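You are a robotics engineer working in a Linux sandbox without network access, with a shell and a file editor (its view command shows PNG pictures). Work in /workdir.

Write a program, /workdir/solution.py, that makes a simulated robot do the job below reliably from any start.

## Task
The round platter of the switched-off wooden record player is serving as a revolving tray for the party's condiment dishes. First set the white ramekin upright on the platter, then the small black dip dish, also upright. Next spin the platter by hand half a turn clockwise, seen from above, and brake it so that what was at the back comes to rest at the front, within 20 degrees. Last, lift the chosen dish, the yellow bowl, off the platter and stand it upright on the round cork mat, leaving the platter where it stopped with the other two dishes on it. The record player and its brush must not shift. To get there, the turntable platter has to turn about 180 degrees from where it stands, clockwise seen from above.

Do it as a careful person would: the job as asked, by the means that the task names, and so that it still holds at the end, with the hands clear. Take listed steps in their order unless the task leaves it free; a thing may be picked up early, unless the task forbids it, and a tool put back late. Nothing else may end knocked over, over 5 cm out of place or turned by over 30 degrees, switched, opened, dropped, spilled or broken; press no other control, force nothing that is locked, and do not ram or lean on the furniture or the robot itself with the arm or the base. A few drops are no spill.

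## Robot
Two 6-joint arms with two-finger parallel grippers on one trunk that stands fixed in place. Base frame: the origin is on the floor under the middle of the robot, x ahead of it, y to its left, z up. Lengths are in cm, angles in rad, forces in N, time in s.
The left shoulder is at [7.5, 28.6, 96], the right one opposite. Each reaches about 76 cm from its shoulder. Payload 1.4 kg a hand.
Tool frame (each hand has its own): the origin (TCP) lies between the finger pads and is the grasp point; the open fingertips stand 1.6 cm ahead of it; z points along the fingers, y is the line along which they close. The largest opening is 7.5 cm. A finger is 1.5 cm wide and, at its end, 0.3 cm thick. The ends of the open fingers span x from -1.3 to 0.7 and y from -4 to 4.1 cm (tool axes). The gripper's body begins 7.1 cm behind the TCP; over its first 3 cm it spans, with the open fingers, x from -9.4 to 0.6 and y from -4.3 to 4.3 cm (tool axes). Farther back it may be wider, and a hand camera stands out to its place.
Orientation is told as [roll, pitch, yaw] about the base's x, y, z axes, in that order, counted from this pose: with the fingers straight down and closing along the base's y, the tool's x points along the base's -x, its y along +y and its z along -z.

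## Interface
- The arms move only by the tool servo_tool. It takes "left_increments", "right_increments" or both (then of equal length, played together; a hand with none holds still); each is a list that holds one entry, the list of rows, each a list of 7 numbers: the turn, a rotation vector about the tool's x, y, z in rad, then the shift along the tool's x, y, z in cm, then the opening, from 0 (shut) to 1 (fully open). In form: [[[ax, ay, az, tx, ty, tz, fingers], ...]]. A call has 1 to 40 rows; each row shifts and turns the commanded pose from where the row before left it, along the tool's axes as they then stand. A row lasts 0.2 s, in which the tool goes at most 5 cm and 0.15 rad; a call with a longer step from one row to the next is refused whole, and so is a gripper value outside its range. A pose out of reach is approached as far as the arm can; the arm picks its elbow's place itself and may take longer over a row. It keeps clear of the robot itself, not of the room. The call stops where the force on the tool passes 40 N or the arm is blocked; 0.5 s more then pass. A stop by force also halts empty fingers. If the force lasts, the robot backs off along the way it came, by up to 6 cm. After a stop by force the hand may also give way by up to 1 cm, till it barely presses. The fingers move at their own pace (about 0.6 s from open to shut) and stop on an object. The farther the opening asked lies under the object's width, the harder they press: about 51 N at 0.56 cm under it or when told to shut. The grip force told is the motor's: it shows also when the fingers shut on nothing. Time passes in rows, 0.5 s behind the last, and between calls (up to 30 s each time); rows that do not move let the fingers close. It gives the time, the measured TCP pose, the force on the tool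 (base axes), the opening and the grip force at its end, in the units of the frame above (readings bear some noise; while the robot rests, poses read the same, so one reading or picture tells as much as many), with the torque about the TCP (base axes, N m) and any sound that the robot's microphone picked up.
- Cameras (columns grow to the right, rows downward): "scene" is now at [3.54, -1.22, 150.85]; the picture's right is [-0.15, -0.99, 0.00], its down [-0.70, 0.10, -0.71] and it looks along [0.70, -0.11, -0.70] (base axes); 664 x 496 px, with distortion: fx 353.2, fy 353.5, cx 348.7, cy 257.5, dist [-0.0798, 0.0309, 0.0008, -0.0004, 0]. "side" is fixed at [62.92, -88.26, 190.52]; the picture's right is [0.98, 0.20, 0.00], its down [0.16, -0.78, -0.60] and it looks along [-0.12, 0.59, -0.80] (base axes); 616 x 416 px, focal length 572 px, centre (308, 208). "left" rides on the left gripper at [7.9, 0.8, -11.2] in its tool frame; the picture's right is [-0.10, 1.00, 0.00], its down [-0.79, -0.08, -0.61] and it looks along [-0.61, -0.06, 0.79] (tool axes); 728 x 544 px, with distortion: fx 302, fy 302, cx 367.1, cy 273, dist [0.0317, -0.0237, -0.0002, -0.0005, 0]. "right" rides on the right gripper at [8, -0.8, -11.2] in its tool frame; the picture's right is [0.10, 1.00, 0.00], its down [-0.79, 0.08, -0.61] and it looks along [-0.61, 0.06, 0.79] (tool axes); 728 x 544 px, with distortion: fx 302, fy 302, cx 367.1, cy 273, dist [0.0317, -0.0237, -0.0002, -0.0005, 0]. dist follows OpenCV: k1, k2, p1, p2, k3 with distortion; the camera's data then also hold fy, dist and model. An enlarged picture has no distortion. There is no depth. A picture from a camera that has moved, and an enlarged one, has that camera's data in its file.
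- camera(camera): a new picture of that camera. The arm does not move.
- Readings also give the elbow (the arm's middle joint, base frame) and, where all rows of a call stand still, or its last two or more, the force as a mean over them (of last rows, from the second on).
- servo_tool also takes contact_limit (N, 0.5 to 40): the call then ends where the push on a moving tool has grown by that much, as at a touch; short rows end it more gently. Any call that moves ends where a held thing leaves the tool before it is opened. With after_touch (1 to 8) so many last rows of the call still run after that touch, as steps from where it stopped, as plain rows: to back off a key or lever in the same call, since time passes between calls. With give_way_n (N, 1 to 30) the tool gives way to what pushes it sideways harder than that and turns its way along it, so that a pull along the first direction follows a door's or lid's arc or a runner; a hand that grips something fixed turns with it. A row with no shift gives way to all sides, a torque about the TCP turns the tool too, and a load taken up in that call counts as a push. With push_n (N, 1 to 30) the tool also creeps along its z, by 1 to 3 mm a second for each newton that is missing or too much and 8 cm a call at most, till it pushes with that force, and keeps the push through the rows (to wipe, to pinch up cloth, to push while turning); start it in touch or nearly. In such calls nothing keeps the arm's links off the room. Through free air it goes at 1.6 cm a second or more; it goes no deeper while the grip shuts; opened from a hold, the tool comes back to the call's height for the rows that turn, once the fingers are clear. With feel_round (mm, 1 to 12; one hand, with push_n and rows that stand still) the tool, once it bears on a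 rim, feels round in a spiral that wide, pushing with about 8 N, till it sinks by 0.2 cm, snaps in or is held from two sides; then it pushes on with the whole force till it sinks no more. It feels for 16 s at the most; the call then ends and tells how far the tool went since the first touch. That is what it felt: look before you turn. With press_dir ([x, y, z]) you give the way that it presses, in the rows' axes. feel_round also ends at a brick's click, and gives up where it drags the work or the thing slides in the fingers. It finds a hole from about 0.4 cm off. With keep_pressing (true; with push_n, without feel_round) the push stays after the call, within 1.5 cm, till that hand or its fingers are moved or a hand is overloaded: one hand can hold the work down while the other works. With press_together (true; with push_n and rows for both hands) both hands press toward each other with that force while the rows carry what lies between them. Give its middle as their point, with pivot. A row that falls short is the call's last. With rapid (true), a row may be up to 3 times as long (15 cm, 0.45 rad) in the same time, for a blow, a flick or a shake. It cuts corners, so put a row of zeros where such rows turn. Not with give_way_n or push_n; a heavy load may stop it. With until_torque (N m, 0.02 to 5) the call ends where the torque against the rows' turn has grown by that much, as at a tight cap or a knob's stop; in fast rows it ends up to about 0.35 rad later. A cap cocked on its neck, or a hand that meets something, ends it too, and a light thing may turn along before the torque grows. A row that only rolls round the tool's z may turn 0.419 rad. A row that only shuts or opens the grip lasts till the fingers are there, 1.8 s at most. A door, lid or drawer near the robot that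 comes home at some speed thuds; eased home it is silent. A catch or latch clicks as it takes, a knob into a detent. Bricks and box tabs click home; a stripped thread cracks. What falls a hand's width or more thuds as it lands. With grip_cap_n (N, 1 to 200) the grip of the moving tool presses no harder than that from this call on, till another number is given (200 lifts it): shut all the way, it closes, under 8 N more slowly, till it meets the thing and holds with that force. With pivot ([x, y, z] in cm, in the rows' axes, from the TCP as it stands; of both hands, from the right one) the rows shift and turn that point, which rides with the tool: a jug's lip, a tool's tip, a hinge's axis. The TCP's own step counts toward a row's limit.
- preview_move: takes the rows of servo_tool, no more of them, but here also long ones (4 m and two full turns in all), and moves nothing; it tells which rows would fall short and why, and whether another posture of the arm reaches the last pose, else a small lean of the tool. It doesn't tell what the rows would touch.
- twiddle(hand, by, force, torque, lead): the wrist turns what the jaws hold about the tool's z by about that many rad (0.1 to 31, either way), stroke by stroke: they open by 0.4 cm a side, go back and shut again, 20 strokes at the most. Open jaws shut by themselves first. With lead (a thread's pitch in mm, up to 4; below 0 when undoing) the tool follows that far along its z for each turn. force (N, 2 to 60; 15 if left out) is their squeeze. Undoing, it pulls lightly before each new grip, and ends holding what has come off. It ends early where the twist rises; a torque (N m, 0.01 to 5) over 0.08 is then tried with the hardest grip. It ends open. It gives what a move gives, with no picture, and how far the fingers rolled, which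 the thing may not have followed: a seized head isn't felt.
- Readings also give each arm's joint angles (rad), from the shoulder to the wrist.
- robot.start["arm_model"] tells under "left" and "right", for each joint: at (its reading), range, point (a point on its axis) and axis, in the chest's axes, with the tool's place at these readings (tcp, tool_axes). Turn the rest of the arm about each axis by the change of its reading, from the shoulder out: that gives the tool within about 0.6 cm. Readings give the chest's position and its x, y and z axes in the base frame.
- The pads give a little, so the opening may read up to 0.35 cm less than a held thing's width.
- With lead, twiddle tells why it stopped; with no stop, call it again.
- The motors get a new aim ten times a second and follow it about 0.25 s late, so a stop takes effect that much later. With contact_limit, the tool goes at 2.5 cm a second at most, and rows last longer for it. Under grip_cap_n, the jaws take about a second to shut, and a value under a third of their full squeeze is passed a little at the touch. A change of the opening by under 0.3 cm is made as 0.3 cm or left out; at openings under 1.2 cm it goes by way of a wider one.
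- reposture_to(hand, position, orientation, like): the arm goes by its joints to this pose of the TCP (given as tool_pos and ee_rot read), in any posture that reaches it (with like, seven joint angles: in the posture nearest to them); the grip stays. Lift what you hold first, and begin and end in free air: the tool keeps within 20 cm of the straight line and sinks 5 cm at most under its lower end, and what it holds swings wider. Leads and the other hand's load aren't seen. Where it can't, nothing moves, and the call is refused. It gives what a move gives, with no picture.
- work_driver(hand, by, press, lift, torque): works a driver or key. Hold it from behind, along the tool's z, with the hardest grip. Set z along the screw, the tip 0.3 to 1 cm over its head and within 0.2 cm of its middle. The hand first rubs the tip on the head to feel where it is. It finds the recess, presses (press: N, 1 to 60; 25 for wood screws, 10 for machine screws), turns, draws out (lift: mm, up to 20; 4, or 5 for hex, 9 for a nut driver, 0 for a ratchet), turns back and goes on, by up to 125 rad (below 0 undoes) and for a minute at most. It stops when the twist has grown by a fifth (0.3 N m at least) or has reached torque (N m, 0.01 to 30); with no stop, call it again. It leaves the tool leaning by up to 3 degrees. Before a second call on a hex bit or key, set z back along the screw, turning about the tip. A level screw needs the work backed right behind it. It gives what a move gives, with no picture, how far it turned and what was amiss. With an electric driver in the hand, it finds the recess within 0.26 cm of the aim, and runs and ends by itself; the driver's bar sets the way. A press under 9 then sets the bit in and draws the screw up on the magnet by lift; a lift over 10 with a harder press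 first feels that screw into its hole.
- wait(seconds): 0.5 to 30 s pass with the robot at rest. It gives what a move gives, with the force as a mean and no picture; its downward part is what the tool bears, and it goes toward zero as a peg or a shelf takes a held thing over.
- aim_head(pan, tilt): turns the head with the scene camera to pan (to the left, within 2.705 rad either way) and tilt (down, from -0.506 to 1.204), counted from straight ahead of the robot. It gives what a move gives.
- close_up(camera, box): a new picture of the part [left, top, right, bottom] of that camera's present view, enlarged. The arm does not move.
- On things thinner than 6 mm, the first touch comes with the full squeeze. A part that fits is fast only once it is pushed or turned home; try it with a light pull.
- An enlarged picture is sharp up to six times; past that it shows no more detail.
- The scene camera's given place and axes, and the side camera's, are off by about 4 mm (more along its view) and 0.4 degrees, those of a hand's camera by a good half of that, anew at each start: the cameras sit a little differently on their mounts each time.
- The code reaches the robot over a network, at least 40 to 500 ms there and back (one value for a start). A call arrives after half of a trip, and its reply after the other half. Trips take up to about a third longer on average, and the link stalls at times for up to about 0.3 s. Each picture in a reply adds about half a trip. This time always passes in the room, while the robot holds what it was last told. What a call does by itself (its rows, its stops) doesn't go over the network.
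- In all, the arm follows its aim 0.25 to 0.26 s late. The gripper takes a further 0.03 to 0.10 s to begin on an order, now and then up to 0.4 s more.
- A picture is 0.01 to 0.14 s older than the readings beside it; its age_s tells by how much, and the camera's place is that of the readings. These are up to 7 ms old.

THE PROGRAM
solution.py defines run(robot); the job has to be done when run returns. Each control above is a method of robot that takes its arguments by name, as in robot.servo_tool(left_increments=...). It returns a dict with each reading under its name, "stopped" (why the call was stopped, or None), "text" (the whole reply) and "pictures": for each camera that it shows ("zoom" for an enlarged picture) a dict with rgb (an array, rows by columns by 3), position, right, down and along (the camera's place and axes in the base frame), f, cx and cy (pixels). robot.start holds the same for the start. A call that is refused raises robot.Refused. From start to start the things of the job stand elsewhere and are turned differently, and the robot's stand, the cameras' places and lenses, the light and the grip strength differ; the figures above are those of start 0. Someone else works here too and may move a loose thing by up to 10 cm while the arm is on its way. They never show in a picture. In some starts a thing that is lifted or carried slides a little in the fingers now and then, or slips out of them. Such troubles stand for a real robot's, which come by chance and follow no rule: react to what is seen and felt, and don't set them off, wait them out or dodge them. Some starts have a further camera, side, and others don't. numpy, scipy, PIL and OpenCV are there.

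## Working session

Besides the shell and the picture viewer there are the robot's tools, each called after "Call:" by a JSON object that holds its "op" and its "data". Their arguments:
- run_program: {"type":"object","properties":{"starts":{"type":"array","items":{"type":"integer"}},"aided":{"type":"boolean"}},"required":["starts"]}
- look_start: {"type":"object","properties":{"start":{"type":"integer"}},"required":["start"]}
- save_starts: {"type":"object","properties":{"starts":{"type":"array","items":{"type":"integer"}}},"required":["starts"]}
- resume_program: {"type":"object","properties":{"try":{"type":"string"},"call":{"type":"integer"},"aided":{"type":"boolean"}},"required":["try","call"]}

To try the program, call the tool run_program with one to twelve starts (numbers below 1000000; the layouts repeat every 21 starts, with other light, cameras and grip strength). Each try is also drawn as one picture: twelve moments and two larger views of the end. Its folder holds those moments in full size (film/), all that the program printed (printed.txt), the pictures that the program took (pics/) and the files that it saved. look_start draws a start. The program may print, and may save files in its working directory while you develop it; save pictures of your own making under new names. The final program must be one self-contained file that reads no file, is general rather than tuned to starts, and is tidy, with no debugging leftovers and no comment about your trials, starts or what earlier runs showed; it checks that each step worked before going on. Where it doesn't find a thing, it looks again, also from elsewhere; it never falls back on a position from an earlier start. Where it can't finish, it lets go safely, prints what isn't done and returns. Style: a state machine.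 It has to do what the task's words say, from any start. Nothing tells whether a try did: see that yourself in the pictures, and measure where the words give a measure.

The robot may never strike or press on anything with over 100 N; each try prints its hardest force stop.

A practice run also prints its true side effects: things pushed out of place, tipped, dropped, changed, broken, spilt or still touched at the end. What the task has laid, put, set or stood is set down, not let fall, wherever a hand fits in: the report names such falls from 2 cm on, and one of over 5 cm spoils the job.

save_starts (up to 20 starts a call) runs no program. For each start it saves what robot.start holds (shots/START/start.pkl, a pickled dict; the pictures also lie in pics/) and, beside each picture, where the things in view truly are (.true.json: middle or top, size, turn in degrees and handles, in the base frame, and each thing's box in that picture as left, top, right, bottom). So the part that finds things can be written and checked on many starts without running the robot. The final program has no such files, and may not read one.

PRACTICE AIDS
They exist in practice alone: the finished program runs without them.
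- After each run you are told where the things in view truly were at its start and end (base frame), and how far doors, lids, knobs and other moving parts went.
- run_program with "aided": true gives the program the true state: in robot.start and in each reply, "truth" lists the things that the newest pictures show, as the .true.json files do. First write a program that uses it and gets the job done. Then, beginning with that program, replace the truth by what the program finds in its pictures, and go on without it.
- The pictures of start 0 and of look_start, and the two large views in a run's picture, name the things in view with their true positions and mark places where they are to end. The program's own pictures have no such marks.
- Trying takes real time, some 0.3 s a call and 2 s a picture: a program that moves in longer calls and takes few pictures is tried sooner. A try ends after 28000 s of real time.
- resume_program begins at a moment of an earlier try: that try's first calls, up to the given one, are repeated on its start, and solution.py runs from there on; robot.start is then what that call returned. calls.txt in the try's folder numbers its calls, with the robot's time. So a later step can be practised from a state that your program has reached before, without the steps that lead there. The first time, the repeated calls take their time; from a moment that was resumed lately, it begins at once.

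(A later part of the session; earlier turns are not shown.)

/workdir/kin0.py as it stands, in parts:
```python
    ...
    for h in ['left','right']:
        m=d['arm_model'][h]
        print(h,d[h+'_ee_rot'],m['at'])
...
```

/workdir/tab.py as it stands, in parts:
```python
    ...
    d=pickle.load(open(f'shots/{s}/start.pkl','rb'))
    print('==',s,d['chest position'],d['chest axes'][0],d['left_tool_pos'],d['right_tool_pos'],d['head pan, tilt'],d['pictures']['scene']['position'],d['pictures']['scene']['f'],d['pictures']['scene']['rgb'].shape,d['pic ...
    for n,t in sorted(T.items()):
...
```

View /tmp/s.png

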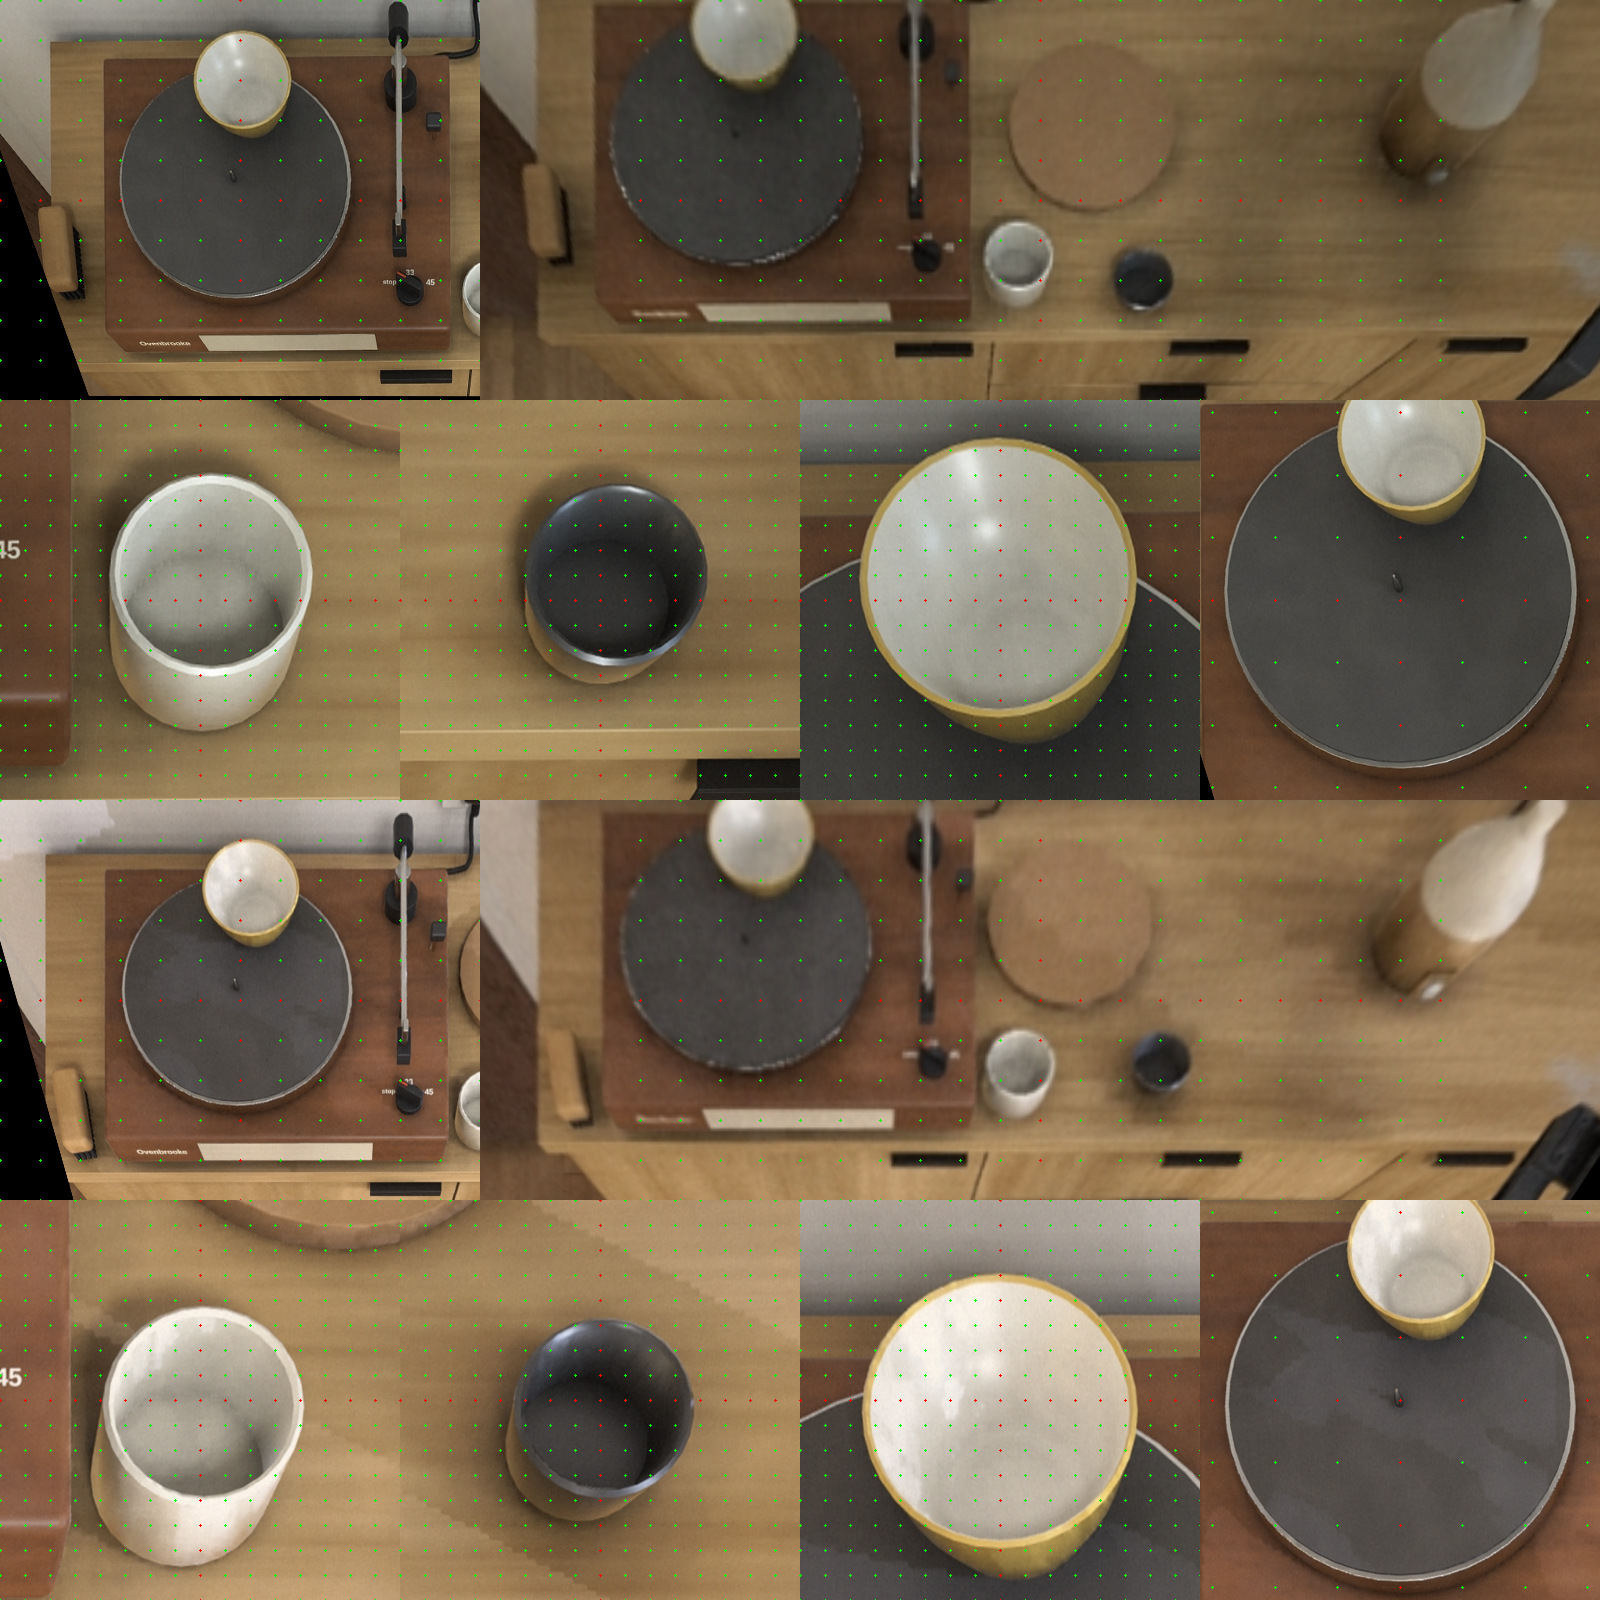

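```bash
mkdir -p /workdir/src; cd /workdir; cat > src/a_geo.py <<'E'
"""Serve condiment dishes on a record player's platter.

A state machine: survey, ramekin onto the platter, dip dish onto the platter, half a turn of the
platter with a fingertip, bowl onto the cork mat, final check.  Lengths are in cm.
"""
from dataclasses import dataclass, field, replace

import cv2
import numpy as np
from scipy.spatial.transform import Rotation

UP = np.array([0.0, 0.0, 1.0])
FINGERS_DOWN = np.diag([-1.0, 1.0, -1.0])


# ---------------------------------------------------------------- the things of the job

@dataclass(frozen=True)
class Dish:
    name: str
    radius: float       # of the rim, outside
    wall: float         # thickness at the rim
    height: float
    foot: float         # radius of the foot
    flare: float        # lean of the wall at the rim, rad
    bite: float         # how far down the wall the fingers reach
    jaws: float         # opening with which the wall is straddled


RAMEKIN = Dish("white ramekin", 4.0, 0.35, 4.2, 3.75, 0.03, 2.3, 3.2)
DIP_DISH = Dish("black dip dish", 3.6, 0.25, 2.5, 2.9, 0.20, 1.55, 2.8)
BOWL = Dish("yellow bowl", 5.5, 0.25, 4.4, 2.5, 0.47, 2.3, 3.2)

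PLATTER_RADIUS, PLATTER_HEIGHT = 14.0, 7.8
MAT_RADIUS, MAT_HEIGHT = 10.0, 1.2

# The record player's own frame: origin on top of the platter's middle, x toward its back.
TOP_EDGE = -18.8
PLAYER_BOXES = [        # x from, x to, y from, y to, top
    (-17.0, 17.0, -26.0, 17.0, -1.8),       # plinth
    (-10.5, 17.0, -21.5, -18.5, 5.2),       # tone arm
    (-14.5, -10.5, -23.0, -19.0, 0.6),      # speed dial
    (2.5, 14.0, -25.5, -17.5, 3.6),         # cue lever and arm bearing
    (TOP_EDGE, 26.0, 17.0, 33.0, -3.4),     # the strip where the brush lies
    (25.0, 40.0, -200.0, 200.0, 200.0),     # wall
]


# ---------------------------------------------------------------- geometry

def turn(vector):
    return Rotation.from_rotvec(vector).as_matrix()


def turn_of(matrix):
    return Rotation.from_matrix(matrix).as_rotvec()


def about_z(angle):
    return turn(np.multiply.outer(angle, UP))


def heading(angle):
    return np.stack([np.cos(angle), np.sin(angle), np.zeros_like(angle)], -1)


def bearing(vector):
    return np.arctan2(vector[..., 1], vector[..., 0])


def length(vector):
    return np.linalg.norm(vector, axis=-1)


def flat_length(vector):
    return np.hypot(vector[..., 0], vector[..., 1])


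def unit(vector):
    return vector / np.maximum(length(vector), 1e-9)[..., None]


def wrap(angle):
    return (angle + np.pi) % (2 * np.pi) - np.pi


def lean_of(axis):
    return float(np.arccos(np.clip(axis[2], -1, 1)))


def levelling(axis):
    """The smallest rotation that makes the axis upright."""
    return turn(unit(np.cross(axis, UP)) * lean_of(axis))


def placed(points, position, axes):
    """Points of the tool frame in the base frame, for one pose or many."""
    return position[..., None, :] + points @ np.swapaxes(axes, -1, -2)


def prism_distance(beside, above):
    outside = np.hypot(np.maximum(beside, 0), np.maximum(above, 0))
    return outside + np.minimum(np.maximum(beside, above), 0)


@dataclass
class Scene:
    platter: np.ndarray                             # middle of its top
    yaw: float                                      # of the record player
    mat: np.ndarray = None                          # middle of its top
    dishes: dict = field(default_factory=dict)      # Dish -> middle of its foot

    @property
    def table(self):
        return self.platter[2] - PLATTER_HEIGHT

    def from_player(self, points):
        return self.platter + np.asarray(points, float) @ about_z(self.yaw).T

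    def to_player(self, points):
        return (points - self.platter) @ about_z(self.yaw)

    def with_dish(self, dish, foot):
        return replace(self, dishes={**self.dishes, dish: foot})

    def without(self, dish):
        return replace(self, dishes={d: foot for d, foot in self.dishes.items() if d != dish})

    def distance(self, points, table=True, platter=True, mat=True):
        """Distance from points to the nearest thing; a support can be left out."""
        x, y, z = np.moveaxis(self.to_player(points), -1, 0)
        boxes = PLAYER_BOXES + [(TOP_EDGE, 26.0, -200.0, 33.0, -PLATTER_HEIGHT)] * table
        discs = [(foot + dish.height * UP, dish.radius) for dish, foot in self.dishes.items()]
        discs += [(self.platter + UP, 0.4)] + [(self.platter, PLATTER_RADIUS)] * platter
        if mat and self.mat is not None:
            discs.append((self.mat, MAT_RADIUS))
        gaps = [prism_distance(prism_distance(np.maximum(x0 - x, x - x1), np.maximum(y0 - y, y - y1)), z - top)
                for x0, x1, y0, y1, top in boxes]
        gaps += [prism_distance(flat_length(points - top) - radius, points[..., 2] - top[2])
                 for top, radius in discs]
        return np.min(gaps, axis=0)


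# ---------------------------------------------------------------- the robot's build

FULL_OPENING = 7.5
SHOULDER_OFFSET, UPPER_ARM, FOREARM, WRIST_LINK, ELBOW_CRANK = 2.0, 26.4, 25.22, 7.4, 0.24
WRIST_CENTRE = np.array([-4.4, 0.0, -16.63])
FINGERTIP = np.array([0.6, 0.0, 1.6])       # the corner on the camera's side


def arm_strain(base, position, axes):
    """How awkward tool poses are for the arm standing at base: 0 is easy, inf is out of range."""
    wrist = position + axes @ WRIST_CENTRE - base
    ahead = heading(bearing(wrist))
    across = np.cross(UP, ahead)
    tool_x, tool_y, tool_z = axes[..., 0], axes[..., 1], axes[..., 2]
    sideways = np.sum(tool_z * across, -1)
    link = unit(tool_z - sideways[..., None] * across)
    hinge = wrist - WRIST_LINK * link
    out, high = np.sum(hinge * ahead, -1) - SHOULDER_OFFSET, hinge[..., 2]
    stretch = np.hypot(out, high)
    bend = np.arccos(np.clip((stretch ** 2 - UPPER_ARM ** 2 - FOREARM ** 2) / (2 * UPPER_ARM * FOREARM), -1, 1))
    shoulder = np.arctan2(out, high) - np.arctan2(FOREARM * np.sin(bend), UPPER_ARM + FOREARM * np.cos(bend))
    pitch = wrap(np.arctan2(np.sum(link * ahead, -1), link[..., 2]) - shoulder - bend - ELBOW_CRANK)
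    swing = np.arcsin(np.clip(sideways, -1, 1))
    swing_axis = np.cross(across, link)
    roll = np.arctan2(np.sum(swing_axis * tool_y, -1), np.sum(swing_axis * tool_x, -1))
    strain = ((np.maximum(stretch - 47.5, 0) / 2.0) ** 2 + (np.maximum(np.abs(pitch) - 1.2, 0) / 0.2) ** 2
              + (swing / 0.9) ** 2 + (roll / 1.6) ** 4)
    possible = (stretch < 51.0) & (np.abs(pitch) < 1.48) & (np.abs(swing) < 1.3) & (np.abs(roll) < 1.9)
    return np.where(possible, strain, np.inf)


def finger_balls(opening):
    """Balls (x, y, z, radius) of the tool frame that fill the two fingers."""
    balls = []
    for z in (1.4, 0.4, -0.8, -2.2, -3.6, -5.0):
        radius = 0.15 + 0.15 * (FINGERTIP[2] - z)
        for x in np.linspace(0.6 - radius, -0.7 - 0.87 * (FINGERTIP[2] - z) + radius, 3):
            balls += [(x, side * (opening / 2 + radius), z, radius) for side in (-1, 1)]
    return np.array(balls)


BODY_BALLS = np.array(
    [(x, y, -7.0, 1.7) for x in (-0.8, -3.2, -5.6, -8.0) for y in (-3.0, 0.0, 3.0)]
    + [(-4.4, 0.0, -11.0, 3.2), (-4.4, 0.0, -15.0, 3.5), (-4.4, 0.0, -19.0, 4.5), (-4.4, 0.0, -24.0, 5.0)]
    + [(2.0, 0.0, -11.8, 1.2), (5.0, 0.0, -11.8, 1.3), (8.3, 0.0, -11.8, 2.3)])


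def dish_balls(dish):
    """Balls of a dish's own frame that fill it."""
    ring = heading(np.arange(12) * np.pi / 6)
    levels = ((dish.foot - 0.5, 0.5), (dish.foot / 2, 0.5), (dish.radius - 0.5, dish.height - 0.5))
    return np.vstack([np.c_[ring * radius + height * UP, np.full(12, 0.5)] for radius, height in levels])


def room_for(scene, balls, position, axes, **supports):
    return np.min(scene.distance(placed(balls[:, :3], position, axes), **supports) - balls[:, 3], -1)


def crowding(room, least, plenty):
    """The price of a narrow gap: 0 from plenty on, inf under least."""
    return np.where(room < least, np.inf, 4 * (np.maximum(plenty - room, 0) / (plenty - least)) ** 2)


E
cat > src/c_plan.py <<'E'
# ---------------------------------------------------------------- planning

HOVER = 5.0             # the hand waits this far over a dish or a place
SECOND_LEG = 4.0        # the price of setting a dish down on the way


@dataclass
class Pinch:
    """A hold on a dish's wall: the tool's pose in the dish's frame, at the rim's +x point."""
    position: np.ndarray
    axes: np.ndarray
    outward: np.ndarray     # the way along the wall out of the dish
    slant: float
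    side: int

    def tool_pose(self, foot, angle):
        spin = about_z(angle)
        return foot + spin @ self.position, spin @ self.axes


def make_pinch(dish, side, slant):
    """The fingers straddle the wall and are slanted along it, which lengthens the arm's reach."""
    down = -np.array([np.sin(dish.flare), 0.0, np.cos(dish.flare)])
    closing = side * np.array([np.cos(dish.flare), 0.0, -np.sin(dish.flare)])
    back = np.cross(closing, down)
    axes = np.c_[back, closing, down] @ turn([0.0, -slant, 0.0])
    behind = dish.bite * np.tan(slant)
    ahead = 1.3 * np.cos(slant) + max(0.0, (dish.bite - 1.3 * np.sin(slant)) * np.tan(0.72 - slant))
    rim = np.array([dish.radius - dish.wall / 2 - 0.15, 0.0, dish.height])
    tip = rim + dish.bite * down + back * (ahead - behind) / 2
    return Pinch(tip - axes @ FINGERTIP, axes, -down, slant, side)


def all_pinches(dish):
    return [make_pinch(dish, side, slant) for side in (-1, 1) for slant in np.radians([12, 22, 32, 40, 47, 53, 58, 63])]


@dataclass
class Leg:
    """One arm takes a dish and sets it down."""
    cost: float
    hand: str
    pinch: Pinch
    take_angle: float
    goal: np.ndarray
    put_angle: float


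def pinch_costs(scene, base, dish, pinch, feet):
    """For each place of the dish: the cost of the best way to hold it there, and its angle."""
    angles = np.radians(np.arange(0.0, 360.0, 7.5))
    position, axes = pinch.tool_pose(feet[:, None, :], angles)
    axes = np.broadcast_to(axes, position.shape + (3,))
    cost = (arm_strain(base, position, axes) + arm_strain(base, position + 3.0 * UP, axes)) / 2
    able = np.isfinite(cost)
    if able.any():
        position, axes = position[able], axes[able]
        fingers = room_for(scene, finger_balls(dish.jaws), position, axes, table=False, platter=False, mat=False)
        body = room_for(scene, BODY_BALLS, position, axes)
        cost[able] += crowding(fingers, 0.2, 1.8) + crowding(body, 0.7, 3.0)
    return cost.min(1), angles[cost.argmin(1)]


def leg_table(scene, bases, dish, starts, goals):
    """The cheapest leg for each pair of a start and a goal, as costs and a function that gives the leg."""
    scene = scene.without(dish)
    options, tables = [], []
    for hand, base in bases.items():
        for pinch in all_pinches(dish):
            take_cost, take_angle = pinch_costs(scene, base, dish, pinch, starts)
            if not np.isfinite(take_cost).any():
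                continue
            put_cost, put_angle = pinch_costs(scene, base, dish, pinch, goals)
            hidden_from_head = pinch.side * base[1] < 0
            tables.append(take_cost[:, None] + put_cost + ((pinch.slant - 0.45) / 0.5) ** 2 + 2.0 * hidden_from_head)
            options.append((hand, pinch, take_angle, put_angle))
    tables = np.array(tables + [np.full((len(starts), len(goals)), np.inf)])

    def leg(start, goal):
        best = tables[:, start, goal].argmin()
        hand, pinch, take_angle, put_angle = options[best]
        return Leg(tables[best, start, goal], hand, pinch, take_angle[start], goals[goal], put_angle[goal])

    return tables.min(0), leg


def free_spots(scene, dish, spots, price, least, plenty, **supports):
    """Those spots where the dish has room, with their prices."""
    room = room_for(scene.without(dish), dish_balls(dish), spots, np.eye(3), **supports)
    price = price + crowding(room, least, plenty)
    return spots[np.isfinite(price)], price[np.isfinite(price)]


def platter_spots(scene, dish):
    border, angle = (grid.ravel() for grid in np.meshgrid([1.0, 1.6, 2.4], np.radians(np.arange(0, 360, 8))))
    spots = scene.platter + (PLATTER_RADIUS - dish.radius - border)[:, None] * heading(angle)
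    return free_spots(scene, dish, spots, (2.4 - border) ** 2 * 0.6, 1.0, 2.6, platter=False, table=False)


def mat_spots(scene, dish):
    offset, angle = (grid.ravel() for grid in np.meshgrid([0.0, 1.5, 3.0], np.radians(np.arange(0, 360, 30))))
    spots = scene.mat + offset[:, None] * heading(angle)
    return free_spots(scene, dish, spots, (offset / 2.0) ** 2, 0.5, 2.0, mat=False, table=False)


def table_spots(scene, dish):
    """Places beside the record player where one hand can leave a dish for the other."""
    inset, y = (grid.ravel() for grid in np.meshgrid([2.5, 3.5, 5.0, 7.0, 10.0], np.arange(-31.0, -50.0, -1.25)))
    spots = scene.from_player(np.c_[TOP_EDGE + dish.foot + inset, y, np.full(len(y), -PLATTER_HEIGHT)])
    return free_spots(scene, dish, spots, crowding(inset, 1.5, 5.0), 1.0, 2.5, table=False)


def routes(scene, bases, dish, goals):
    """For each goal the cost of bringing the dish there, and a function that gives the first leg."""
    start = scene.dishes[dish][None]
    direct, direct_leg = leg_table(scene, bases, dish, start, goals)
    stops, stop_price = table_spots(scene, dish)
    if not len(stops):
        return direct[0], lambda goal: direct_leg(0, goal)
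    first, first_leg = leg_table(scene, bases, dish, start, stops)
    second, _ = leg_table(scene, bases, dish, stops, goals)
    relayed = (first[0] + stop_price + SECOND_LEG)[:, None] + second

    def leg(goal):
        if direct[0, goal] <= relayed[:, goal].min():
            return direct_leg(0, goal)
        return first_leg(0, relayed[:, goal].argmin())

    return np.minimum(direct[0], relayed.min(0)), leg


def plan_leg(scene, bases, dish):
    """The next leg of the dish's way to where the job wants it, or None."""
    goals, price = (mat_spots if dish == BOWL else platter_spots)(scene, dish)
    if not len(goals):
        return None
    cost, leg = routes(scene, bases, dish, goals)
    cost = cost + price
    if dish == RAMEKIN and DIP_DISH in scene.dishes:
        cost = cost + np.minimum(cost_for_dip_dish(scene.without(RAMEKIN), bases, goals), 50.0)
    return leg(cost.argmin()) if np.isfinite(cost.min()) else None


def cost_for_dip_dish(scene, bases, taken):
    """What it will cost to bring the dip dish, for each place that the ramekin may take."""
    goals, price = platter_spots(scene, DIP_DISH)
    cost, _ = routes(scene, bases, DIP_DISH, goals)
    between = goals[None] - taken[:, None]
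    gap = flat_length(between) - RAMEKIN.radius - DIP_DISH.radius
    past_the_ramekin = between[..., 1] > 0
    return np.min(cost + price + crowding(gap, 1.4, 3.0) + 3.0 * past_the_ramekin, axis=1)


E
cat > dev/t_plan.py <<'E'
import json,glob,time,sys
exec(open('src/a_geo.py').read()+open('src/c_plan.py').read())
np.set_printoptions(precision=1,suppress=True)
bases={'left':np.array([6,30,96.]),'right':np.array([6,-30,96.])}
def load(s):
    T={}
    for f in glob.glob(f'shots/{s}/pics/*.true.json'):
        for t in json.load(open(f))['things']: T[t['name']]=t
    foot=lambda n:np.array([*T[n]['centre'][:2],T[n]['foot_top_z'][0]])
    return Scene(np.array(T['turntable mat']['top']),0.,foot('cork record rest')+1.2*UP,{RAMEKIN:foot('ramekin'),DIP_DISH:foot('dip dish'),BOWL:foot('olive bowl')})
def play(sc):
    for d in(RAMEKIN,DIP_DISH,BOWL):
        if d==BOWL:
            sc.dishes={k:sc.platter+(v-sc.platter)@about_z(np.radians(-177)).T for k,v in sc.dishes.items()}
        for k in range(3):
            t=time.time();l=plan_leg(sc,bases,d)
            if l is None: print('  ',d.name,'NONE');break
            print('  %-15s %5s cost %.1f side %d slant %.0f take %.0f put %.0f'%(d.name,l.hand,l.cost,l.pinch.side,np.degrees(l.pinch.slant),np.degrees(l.take_angle),np.degrees(l.put_angle)),l.goal-sc.platter,'%.1fs'%(time.time()-t))
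            sc=sc.with_dish(d,l.goal)
            if l.goal[2]>74.5:break
if __name__=='__main__':
  for s in(0,1,2,4,6,7):
    sc=load(s);print(s,sc.platter,sc.mat-sc.platter);play(sc)
E
python3 dev/t_plan.py
```

```text
0 [63.  14.5 81.8] [  8.5 -40.3  -6.6]
  white ramekin   right cost 1.4 side -1 slant 58 take 278 put 292 [-8.2  1.7  0. ] 4.6s
  black dip dish  right cost 0.7 side -1 slant 47 take 248 put 270 [-4.  -6.9  0. ] 2.0s
  yellow bowl     right cost 0.5 side -1 slant 40 take 270 put 240 [  8.5 -40.3  -6.6] 1.8s
1 [63.  24.5 81.8] [  6.8 -40.8  -6.6]
  white ramekin    left cost 2.1 side -1 slant 32 take 218 put 262 [-5.5  5.3  0. ] 4.1s
  black dip dish   left cost 1.2 side 1 slant 53 take 60 put 105 [-4.  -6.9  0. ] 2.1s
  yellow bowl      left cost 0.1 side 1 slant 32 take 128 put 82 [-11.3 -41.   -7.8] 1.1s
  yellow bowl     right cost 0.1 side -1 slant 32 take 248 put 240 [  6.8 -40.8  -6.6] 1.6s
2 [63.  19.5 81.8] [  8.6 -43.8  -6.6]
  white ramekin    left cost 2.3 side -1 slant 40 take 218 put 262 [0.3 7.6 0. ] 4.5s
  black dip dish  right cost 1.0 side -1 slant 53 take 262 put 285 [-6.5 -4.7  0. ] 2.7s
  yellow bowl     right cost 1.5 side -1 slant 53 take 278 put 255 [  8.6 -43.8  -6.6] 1.6s
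4 [68.  14.5 81.8] [  8.7 -38.3  -6.6]
  white ramekin   right cost 2.5 side -1 slant 63 take 278 put 285 [-9.   0.6  0. ] 2.7s
  black dip dish  right cost 2.0 side -1 slant 53 take 255 put 270 [-4.4 -7.6  0. ] 1.5s
  yellow bowl     right cost 1.8 side -1 slant 53 take 270 put 240 [  8.7 -38.3  -6.6] 1.4s
6 [68.  14.5 81.8] [  7.8 -41.7  -6.6]
  white ramekin    left cost 5.0 side -1 slant 58 take 225 put 255 [-5.5  5.3  0. ] 2.9s
  black dip dish  right cost 1.3 side -1 slant 53 take 255 put 285 [-6.5 -4.7  0. ] 1.6s
  yellow bowl     right cost 1.7 side -1 slant 53 take 270 put 248 [  7.8 -41.7  -6.6] 1.3s
7 [63.  19.5 81.8] [  7.  -37.5  -6.6]
  white ramekin    left cost 2.3 side -1 slant 40 take 218 put 262 [0.3 7.6 0. ] 4.2s
  black dip dish  right cost 1.0 side -1 slant 53 take 262 put 285 [-6.5 -4.7  0. ] 2.1s
  yellow bowl     right cost 1.5 side -1 slant 53 take 278 put 255 [  7.  -37.5  -6.6] 1.6s
```

```bash
cd /workdir; cat >> src/c_plan.py <<'E'
def arc_between(base, start, end, count=13):
    """Poses from start to end, swung round the arm's base."""
    share = np.linspace(0.0, 1.0, count)
    first, last = start[0] - base, end[0] - base
    sweep = wrap(bearing(last) - bearing(first))
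    radius = flat_length(first) + share * (flat_length(last) - flat_length(first))
    height = first[2] + share * (last[2] - first[2])
    position = base + radius[:, None] * heading(bearing(first) + share * sweep) + height[:, None] * UP
    rest = turn_of(about_z(-sweep) @ end[1] @ start[1].T)
    return position, about_z(share * sweep) @ turn(share[:, None] * rest) @ start[1]


def plan_transit(scene, base, start, end, balls):
    """Poses that lead up from start, across with room to spare, and down to end; or None."""
    best_cost, best = np.inf, None
    for level in np.arange(min(start[0][2], end[0][2]), scene.platter[2] + 24.0, 1.5):
        for pull_in in (0.0, 2.5, 5.0, 9.0):
            corners = []
            for position, axes in (start, end):
                rise = max(level - position[2], 0.0)
                inward = min(pull_in, rise) * (flat_length(position - base) > 55.0)
                corners.append((position + rise * UP - inward * heading(bearing(position - base)), axes))
            parts = [arc_between(base, start, corners[0], 4), arc_between(base, *corners, 25),
                     arc_between(base, corners[1], end, 4)]
            position, axes = (np.concatenate(part) for part in zip(*parts))
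            strain = arm_strain(base, position, axes)
            room = room_for(scene, balls, position, axes)
            from_ends = np.minimum(length(position - start[0]), length(position - end[0]))
            wanted = np.minimum(3.0, np.minimum(room[0] + 0.2 * length(position - start[0]),
                                                room[-1] + 0.2 * length(position - end[0])))
            lack = np.max(wanted - room)
            if lack > 1.6 or not np.isfinite(strain[from_ends > 1.5]).all():
                continue
            cost = (8.0 * lack + 0.15 * length(np.diff(position, axis=0)).sum() + np.minimum(strain, 6.0).mean())
            if cost < best_cost:
                best_cost, best = cost, list(zip(position, axes))[1:]
    return best


E
cat > src/d_arm.py <<'E'
# ---------------------------------------------------------------- moving

ROW_TIME = 0.2


class Trouble(Exception):
    """A step did not work."""


class Arm:
    """One arm.  Its poses are the readings, corrected by what the cameras showed of their error."""

    def __init__(self, robot, hand):
        self.robot, self.hand, self.reading = robot, hand, robot.start
        joints = np.array(robot.start["arm_model"][hand]["point"]) + robot.start["chest position"]
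        self.base = np.array([joints[0, 0], joints[0, 1], joints[1, 2]])
        self.shift, self.twist = np.zeros(3), np.eye(3)
        self.jaws = self.opening
        aside = np.sign(self.base[1]) * 0.7
        self.rest_pose = self.base + 25.0 * heading(aside) + 3.0 * UP, about_z(aside) @ FINGERS_DOWN

    @property
    def opening(self):
        return self.reading[f"{self.hand}_opening"]

    @property
    def force(self):
        return np.array(self.reading[f"{self.hand}_wrist_force"])

    @property
    def read_pose(self):
        axes = Rotation.from_euler("xyz", self.reading[f"{self.hand}_ee_rot"]).as_matrix() @ FINGERS_DOWN
        return np.array(self.reading[f"{self.hand}_tool_pos"]), axes

    @property
    def pose(self):
        position, axes = self.read_pose
        return position + self.shift, self.twist @ axes

    def send(self, moves, **options):
        fingers = float(np.clip(self.jaws / FULL_OPENING, 0.0, 1.0))
        rows = [[*map(float, move), fingers] for move in moves]
        self.reading = self.robot.servo_tool(**{f"{self.hand}_increments": [rows]}, **options)
        return self.reading["stopped"]

    def hold_still(self, rows=1, **options):
        return self.send(np.zeros((rows, 6)), **options)

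    def set_jaws(self, opening, rows=2, **options):
        self.jaws = opening
        return self.hold_still(rows, **options)

    def follow(self, path, speed=14.0, **options):
        """Go through the poses of path, easing in and out.  Gives why the call stopped, if it did."""
        poses = [self.pose, *path]
        position, axes = np.array([p for p, _ in poses]), np.array([a for _, a in poses])
        steps, turns = np.diff(position, axis=0), turn_of(np.swapaxes(axes[:-1], 1, 2) @ axes[1:])
        clock = np.r_[0.0, np.cumsum(np.maximum(length(steps) / speed, length(turns) / 0.5) + 1e-6)]
        count = int(np.ceil(clock[-1] / ROW_TIME))
        ramp = min(count - 1, 3)
        pace = np.convolve(np.ones(count), np.ones(ramp + 1))
        along = np.interp(np.cumsum(pace) / pace.sum() * clock[-1], clock, np.arange(len(clock)))
        index = np.minimum(along.astype(int), len(steps) - 1)
        share = (along - index)[:, None]
        targets = list(zip(position[index] + share * steps[index] - self.shift,
                           self.twist.T @ axes[index] @ turn(share * turns[index])))
        at, frame = self.read_pose
        moves = []
        for target, target_frame in targets:
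            moves.append([*turn_of(frame.T @ target_frame), *frame.T @ (target - at)])
            at, frame = target, target_frame
        for first in range(0, len(moves), 40):
            stopped = self.send(moves[first:first + 40], **options)
            if stopped:
                return stopped
        return None

    def move(self, path, speed=14.0):
        stopped = self.follow(path, speed)
        if stopped:
            raise Trouble(f"the {self.hand} arm was stopped: {stopped}")

    def settle(self, position, axes, speed=8.0, tolerance=0.25):
        """Go straight to a pose, and make up for what the soft joints leave."""
        for _ in range(3):
            at, frame = self.pose
            if length(position - at) < tolerance and length(turn_of(frame.T @ axes)) < 0.025:
                return
            self.move([(position, axes)], speed)

    def travel(self, scene, end, balls=None, speed=16.0):
        if balls is None:
            balls = np.vstack([finger_balls(max(self.jaws, self.opening)), BODY_BALLS])
        path = plan_transit(scene, self.base, self.pose, end, balls)
        if path is None:
            raise Trouble(f"no free way for the {self.hand} arm")
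        self.move(path, speed)


E
cat > dev/x1.py <<'E'
import pickle
np.set_printoptions(precision=2,suppress=True,linewidth=200)
def project(pic,P):
    P=np.asarray(P,float)-pic['position']
    z=P@pic['along'];x=P@pic['right']/z;y=P@pic['down']/z
    d=pic.get('dist')
    if d is not None:
        r2=x*x+y*y;k=1+d[0]*r2+d[1]*r2**2+d[4]*r2**3
        x,y=x*k+2*d[2]*x*y+d[3]*(r2+2*x*x),y*k+d[2]*(r2+2*y*y)+2*d[3]*x*y
    return np.stack([pic['f']*x+pic['cx'],pic.get('fy',pic['f'])*y+pic['cy']],-1)
def run(robot):
    arms={h:Arm(robot,h) for h in('left','right')};bases={h:a.base for h,a in arms.items()}
    out=[];T={}
    N={RAMEKIN:'ramekin',DIP_DISH:'dip dish',BOWL:'olive bowl'}
    def upd(r):
        T.update({t['name']:t for t in r['truth']});return r
    def say(a,tag,aim=None):
        print(' ',a.reading['time_s'],tag,a.pose[0],'' if aim is None else a.pose[0]-aim,'F',a.force,'open',a.opening,a.reading[a.hand+'_finger_force'],a.reading['stopped'])
    for a in arms.values(): a.move([a.rest_pose])
    robot.aim_head(pan=0.,tilt=.88)
    cam=upd(robot.camera(camera='scene'))['pictures']['scene']
    def shot(a,tag,d,c):
        u=project(cam,c);s=11*cam['f']/length(c-cam['position'])
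        z=upd(robot.close_up(camera='scene',box=[int(u[0]-s*4/3),int(u[1]-s),int(u[0]+s*4/3),int(u[1]+s)]))['pictures']['zoom']
        h=upd(robot.camera(camera=a.hand))['pictures'][a.hand]
        out.append(dict(tag=tag,dish=N[d],zoom=z,hand=h,pose=a.read_pose,truth=dict(T),opening=a.opening,side=a.hand))
        print('   shot',tag,N[d],T[N[d]]['centre'],'tilt',T[N[d]]['tilt'],'platter',T['turntable platter']['now'])
    foot=lambda n:np.array([*T[n]['centre'][:2],T[n]['foot_top_z'][0]])
    def scene(): return Scene(np.array(T['turntable mat']['top']),0.,foot('cork record rest')+1.2*UP,{d:foot(n) for d,n in N.items()})
    def carry(d):
        sc=scene();l=plan_leg(sc,bases,d);a=arms[l.hand];print(d.name,l.hand,'slant',np.degrees(l.pinch.slant),'side',l.pinch.side,'goal',l.goal)
        p,R=l.pinch.tool_pose(sc.dishes[d],l.take_angle);o=about_z(l.take_angle)@l.pinch.outward
        hv=p+3*o+3*UP;a.jaws=7.5
        a.travel(sc,(hv,R));say(a,'hover',hv);a.settle(hv,R);say(a,'hover',hv);shot(a,'hover',d,sc.dishes[d])
        sc=scene();p,R=l.pinch.tool_pose(sc.dishes[d],l.take_angle)
        a.jaws=d.jaws;a.settle(p+3*o,R);shot(a,'near',d,sc.dishes[d])
        a.settle(p,R,4);say(a,'in',p);shot(a,'in',d,sc.dishes[d])
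        a.set_jaws(0,3);say(a,'shut',p);shot(a,'shut',d,sc.dishes[d])
        a.move([(p+3*UP,R)],5);say(a,'lift',p+3*UP);shot(a,'lift',d,sc.dishes[d]+3*UP)
        b=dish_balls(d);b[:,:3]=(b[:,:3]-l.pinch.position)@l.pinch.axes
        p,R=l.pinch.tool_pose(l.goal,l.put_angle);o=about_z(l.put_angle)@l.pinch.outward
        a.travel(sc.without(d),(p+3*UP,R),np.vstack([b,finger_balls(.5),BODY_BALLS]),10);say(a,'over',p+3*UP);a.settle(p+3*UP,R);say(a,'over',p+3*UP);shot(a,'over',d,l.goal+3*UP)
        a.settle(p+1.2*UP,R);say(a,'low',p)
        for k in range(6):
            q,Q=a.pose;a.follow([(q-.4*UP,Q)],2);say(a,'down',p)
            if a.pose[0][2]-q[2]>-.12 and k>1:break
        shot(a,'down',d,l.goal)
        a.set_jaws(d.jaws-.6);say(a,'open',p);q,Q=a.pose;a.move([(q+3*o,Q),(q+3*o+2*UP,Q)],5);shot(a,'left',d,l.goal)
        a.travel(scene(),a.rest_pose);upd(robot.camera(camera='scene'))
    try:
        carry(RAMEKIN);carry(DIP_DISH)
    finally: pickle.dump(out,open('out.pkl','wb'))
E
cat src/a_geo.py src/c_plan.py src/d_arm.py dev/x1.py > solution.py
```

```text
(no output)
```

Call:
{"op": "run_program", "data": {"starts": [4,1], "aided": true}}

```text
start 4: the program ran to its end; ended at 109 s after 78 calls; force stops 0; side effects: none; picture: runs/006_start4/film.png
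truly, at the start (base frame, cm): ramekin middle [57.0, -17.0, 76.1], turned 90.0 degrees; turntable mat top [68.0, 14.5, 81.8], turned 90.0 degrees; dip dish middle [58.7, -34.4, 75.2], turned -146.0 degrees; turntable platter middle [68.0, 14.5, 81.0], turned to -0.0 degrees (shut 0.0, open 360.0); olive bowl middle [75.5, 12.0, 84.0], turned 90.0 degrees; cork record rest middle [76.7, -23.8, 74.6], turned 94.0 degrees; record brush middle [56.7, 36.8, 76.1], turned -171.0 degrees; record player middle [68.0, 10.0, 78.4], turned -90.0 degrees; record speed dial middle [55.5, -6.5, 80.9], turned to 0.0 degrees (shut 0.0, open 120.0)
truly, at the end (base frame, cm): ramekin middle [59.9, 15.4, 83.9], turned 87.0 degrees; turntable mat top [68.0, 14.5, 81.8], turned 89.0 degrees; dip dish middle [63.5, 7.3, 83.0], turned -131.0 degrees; turntable platter middle [68.0, 14.5, 81.0], turned to 1.2 degrees (shut 0.0, open 360.0); olive bowl middle [75.4, 11.9, 84.0], turned 89.0 degrees; cork record rest middle [76.7, -23.8, 74.6], turned 94.0 degrees; record brush middle [56.7, 36.8, 76.1], turned -171.0 degrees; record player middle [68.0, 10.0, 78.4], turned -90.0 degrees
truly, parts that move: turntable platter turns from 0 (shut) to 360 (open) degrees: -0 at the start, -0 to 1.5 on the way, 1.2 at the end; record speed dial turns from 0 (shut) to 120 (open) degrees: 0 at the start, 0 to 0 on the way, 0 at the end; cue lever turns from 0 (shut) to 60 (open) degrees: 59.9 at the start, 59.8 to 59.9 on the way, 59.8 at the end; tone arm turns from 0 (shut) to 28 (open) degrees: 0 at the start, 0 to 0 on the way, 0 at the end; arm lift slides from 0 (shut) to 8 (open) mm: 8 at the start, 8 to 8 on the way, 8 at the end; sideboard top drawer slides from 0 (shut) to 288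 (open) mm: 0 at the start, 0 to 0 on the way, 0 at the end; sideboard third drawer slides from 0 (shut) to 288 (open) mm: 0 at the start, 0 to 0 on the way, 0 at the end; diffuser key slides from 0 (shut) to 3 (open) mm: -0 at the start, -0 to -0 on the way, -0 at the end
 0.47 55.9 None
   shot lift ramekin [56.8, -17.3, 76.6] tilt 2 platter -0.0
  37.4 over [60.31 11.86 88.88] [-0.44  0.04  0.92] F [-3.1 -3.  -0.6] open 0.47 55.6 None
  40.3 over [60.83 11.87 87.98] [0.08 0.05 0.02] F [-0.3 -0.7  0.3] open 0.47 56.1 None
   shot over ramekin [59.6, 15.3, 86.0] tilt 2 platter -0.0
  43.5 low [60.84 11.89 86.24] [0.09 0.07 1.28] F [-5.3 -4.4  0.3] open 0.43 56.2 None
  44.9 down [60.84 11.9  86.06] [0.09 0.08 1.1 ] F [ 0.3 -0.3  0.8] open 0.43 56.2 None
  46.2 down [60.91 12.03 85.97] [0.16 0.21 1.01] F [-1.9 -1.8  1.4] open 0.43 56.0 None
  47.6 down [61.06 12.03 85.96] [0.31 0.21 1.  ] F [3.  2.9 0.4] open 0.43 56.8 None
   shot down ramekin [59.8, 15.6, 84.1] tilt 3 platter 1.3
  49.8 open [61.09 12.07 85.98] [0.34 0.25 1.02] F [-2.5 -2.5  0.9] open 2.64 0.1 None
   shot left ramekin [59.9, 15.5, 83.9] tilt 0 platter 1.5
black dip dish right slant 53.0 side -1 goal [63.6   6.88 81.8 ]
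  65.1 hover [ 56.79 -37.85  82.81] [-0.63  0.24  0.48] F [-4.1 -0.3  2.4] open 7.5 0.1 None
  66.1 hover [ 57.38 -38.05  82.34] [-0.04  0.04  0.01] F [-4.7  1.7  1.4] open 7.5 0.1 None
   shot hover dip dish [58.7, -34.4, 75.2] tilt 0 platter 1.5
   shot near dip dish [58.7, -34.4, 75.2] tilt 0 platter 1.5
  74.0 in [ 57.59 -37.42  76.31] [ 0.01  0.1  -0.08] F [-2.6 -0.8  2.5] open 2.85 0.1 None
   shot in dip dish [58.7, -34.4, 75.2] tilt 0 platter 1.5
  76.3 shut [ 57.66 -37.43  76.42] [0.08 0.09 0.03] F [-1.7 -0.1  0.8] open 0.5 56.1 None
   shot shut dip dish [58.7, -34.5, 75.3] tilt 1 platter 1.5
  78.9 lift [ 57.02 -37.43  77.83] [-0.56  0.09 -1.56] F [ 2.8 -0.9 -4.6] open 0.5 56.2 None
   shot lift dip dish [58.0, -34.4, 76.6] tilt 3 platter 1.5
  87.5 over [63.18  3.47 88.27] [-0.14 -0.11  1.08] F [-10.6  -5.8  -0.4] open 0.5 55.9 None
  88.4 over [63.17  3.55 87.35] [-0.15 -0.03  0.16] F [-2.8 -1.9  0.3] open 0.5 55.6 None
   shot over dip dish [63.2, 7.2, 85.6] tilt 1 platter 1.5
  92.5 low [63.33  3.55 85.09] [ 0.01 -0.03  0.9 ] F [-7.2 -4.6 -1.9] open 0.5 55.7 None
  93.9 down [63.31  3.54 85.05] [-0.01 -0.04  0.86] F [-1.5 -0.9  0.4] open 0.5 56.0 None
  95.3 down [63.3   3.57 84.81] [-0.02 -0.01  0.62] F [-2.5 -0.6  1.2] open 0.5 56.1 None
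  96.6 down [63.43  3.63 84.72] [0.11 0.05 0.53] F [ 0.4 -0.2  1.5] open 0.5 56.2 None
   shot down dip dish [63.5, 7.3, 83.1] tilt 1 platter 1.2
  98.8 open [63.54  3.69 84.82] [0.22 0.11 0.63] F [-1.  -1.1  0.9] open 2.2 0.0 None
   shot left dip dish [63.5, 7.3, 83.0] tilt 0 platter 1.2

start 1: the program ran to its end; ended at 102 s after 81 calls; force stops 0; side effects: none; picture: runs/006_start1/film.png
truly, at the start (base frame, cm): ramekin middle [52.0, -7.0, 76.1], turned 90.0 degrees; turntable mat top [63.0, 24.5, 81.8], turned 90.0 degrees; dip dish middle [50.3, -22.1, 75.2], turned 146.0 degrees; turntable platter middle [63.0, 24.5, 81.0], turned to -0.0 degrees (shut 0.0, open 360.0); olive bowl middle [70.5, 22.0, 84.0], turned 90.0 degrees; cork record rest middle [69.8, -16.3, 74.6], turned -106.0 degrees; record brush middle [58.5, 49.0, 76.1], turned -175.0 degrees; record player middle [63.0, 20.0, 78.4], turned -90.0 degrees; record speed dial middle [50.5, 3.5, 80.9], turned to 0.0 degrees (shut 0.0, open 120.0); cue lever middle [67.3, 0.5, 83.9], turned to 59.9 degrees (shut 0.0, open 60.0); tone arm middle [69.3, 4.5, 84.5], turned to 0.0 degrees (shut 0.0, open 28.0); diffuser key middle [62.3, -57.0, 76.4], slid to -0.0 (shut 0.0, open 0.3)
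truly, at the end (base frame, cm): ramekin middle [57.8, 29.9, 83.9], turned 147.0 degrees; turntable mat top [63.0, 24.5, 81.8], turned 89.0 degrees; dip dish middle [50.1, -22.5, 75.2], turned 145.0 degrees; turntable platter middle [63.0, 24.5, 81.0], turned to 1.0 degrees (shut 0.0, open 360.0); olive bowl middle [70.4, 21.9, 84.0], turned 89.0 degrees; cork record rest middle [69.8, -16.3, 74.6], turned -106.0 degrees; record brush middle [58.5, 49.0, 76.1], turned -175.0 degrees; record player middle [63.0, 20.0, 78.4], turned -90.0 degrees
truly, parts that move: turntable platter turns from 0 (shut) to 360 (open) degrees: -0 at the start, -0 to 1 on the way, 1 at the end; record speed dial turns from 0 (shut) to 120 (open) degrees: 0 at the start, 0 to 0 on the way, 0 at the end; cue lever turns from 0 (shut) to 60 (open) degrees: 59.9 at the start, 59.7 to 59.9 on the way, 59.7 at the end; tone arm turns from 0 (shut) to 28 (open) degrees: 0 at the start, 0 to 0 on the way, 0 at the end; diffuser key slides from 0 (shut) to 3 (open) mm: -0 at the start, -0 to -0 on the way, -0 at the end; arm lift slides from 0 (shut) to 8 (open) mm: 8 at the start, 8 to 8 on the way, 8 at the end; sideboard top drawer slides from 0 (shut) to 288 (open) mm: 0 at the start, 0 to 0 on the way, 0 at the end; sideboard third drawer slides from 0 (shut) to 288 (open) mm: 0 at the start, 0 to 0 on the way, 0 at the end
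26.19 88.1 ] [-0.1  -0.   -0.28] F [-3.1  0.7 -1.6] open 0.48 51.9 None
   shot over ramekin [57.3, 29.7, 87.1] tilt 4 platter -0.0
  41.3 low [56.58 26.19 86.22] [-0.18 -0.    0.84] F [ 2.2 -0.4 -1.5] open 0.48 51.6 None
  42.5 down [56.73 26.2  86.12] [-0.03  0.01  0.74] F [-2.7  0.8 -0.8] open 0.48 51.6 None
  43.8 down [56.91 26.21 85.91] [0.15 0.02 0.53] F [3.9 0.4 0.6] open 0.48 51.8 None
  45.0 down [57.   26.19 85.53] [ 0.24 -0.    0.15] F [-0.1  0.9  0.1] open 0.48 51.8 None
  46.1 down [56.97 26.18 85.12] [ 0.21 -0.01 -0.26] F [0.  0.2 0.6] open 0.48 52.0 None
  47.3 down [57.09 26.18 85.11] [ 0.33 -0.01 -0.27] F [-0.8  0.6  0.9] open 0.48 52.1 None
   shot down ramekin [57.7, 29.7, 84.2] tilt 5 platter 0.4
  48.8 open [57.33 26.13 85.13] [ 0.57 -0.06 -0.25] F [0.2 1.2 1.5] open 2.58 0.0 None
   shot left ramekin [57.8, 29.8, 83.9] tilt 0 platter 0.3
black dip dish left slant 53.0 side 1 goal [59.   17.57 81.8 ]
  63.9 hover [ 52.71 -18.54  83.6 ] [0.7  0.04 1.27] F [-7.9  8.2  1.2] open 7.5 0.1 None
  66.2 hover [ 51.97 -18.53  82.05] [-0.04  0.05 -0.28] F [ 1.3 -1.   0.2] open 7.5 0.0 None
   shot hover dip dish [50.3, -22.1, 75.2] tilt 0 platter 0.3
   shot near dip dish [50.3, -22.1, 75.2] tilt 0 platter 0.3
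  73.7 in [ 52.33 -19.34  77.25] [ 0.62 -0.24  0.86] F [ 3.4 -2.   5.4] open 2.81 0.9 None
   shot in dip dish [50.1, -22.5, 75.2] tilt 0 platter 0.3
  75.3 shut [ 52.69 -18.67  77.03] [0.98 0.43 0.64] F [3.3 0.7 6.2] open 0.0 38.4 None
   shot shut dip dish [50.1, -22.5, 75.2] tilt 0 platter 0.3
  77.2 lift [ 51.76 -18.86  77.24] [ 0.05  0.24 -2.15] F [3.7 0.  0.6] open 0.0 38.6 None
   shot lift dip dish [50.1, -22.5, 75.2] tilt 0 platter 0.3
  85.1 over [58.4  19.63 86.92] [ 0.11 -1.18 -0.27] F [ 1.1 -0.6  2.4] open 0.0 39.3 None
  87.1 over [58.2  20.83 87.09] [-0.09  0.02 -0.1 ] F [ 1.4 -0.7 -0.6] open 0.0 38.7 None
   shot over dip dish [50.1, -22.5, 75.2] tilt 0 platter 0.3
  89.7 low [58.33 20.88 85.49] [0.04 0.07 1.3 ] F [-1.5  0.6  2.9] open 0.0 38.8 None
  90.9 down [58.13 20.9  84.88] [-0.16  0.09  0.69] F [-1.5  1.2  2. ] open 0.0 39.0 None
  92.1 down [58.22 20.87 84.63] [-0.07  0.06  0.44] F [ 0.6 -0.2  2.5] open 0.0 38.7 None
  93.3 down [58.5  20.81 84.63] [ 0.21 -0.    0.44] F [-0.8 -0.2  2.6] open 0.0 38.7 None
   shot down dip dish [50.1, -22.5, 75.2] tilt 0 platter 0.0
  94.8 open [58.67 20.64 84.79] [ 0.38 -0.17  0.6 ] F [-1.1 -0.3  2.6] open 2.21 0.1 None
   shot left dip dish [50.1, -22.5, 75.2] tilt 0 platter 1.0
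```

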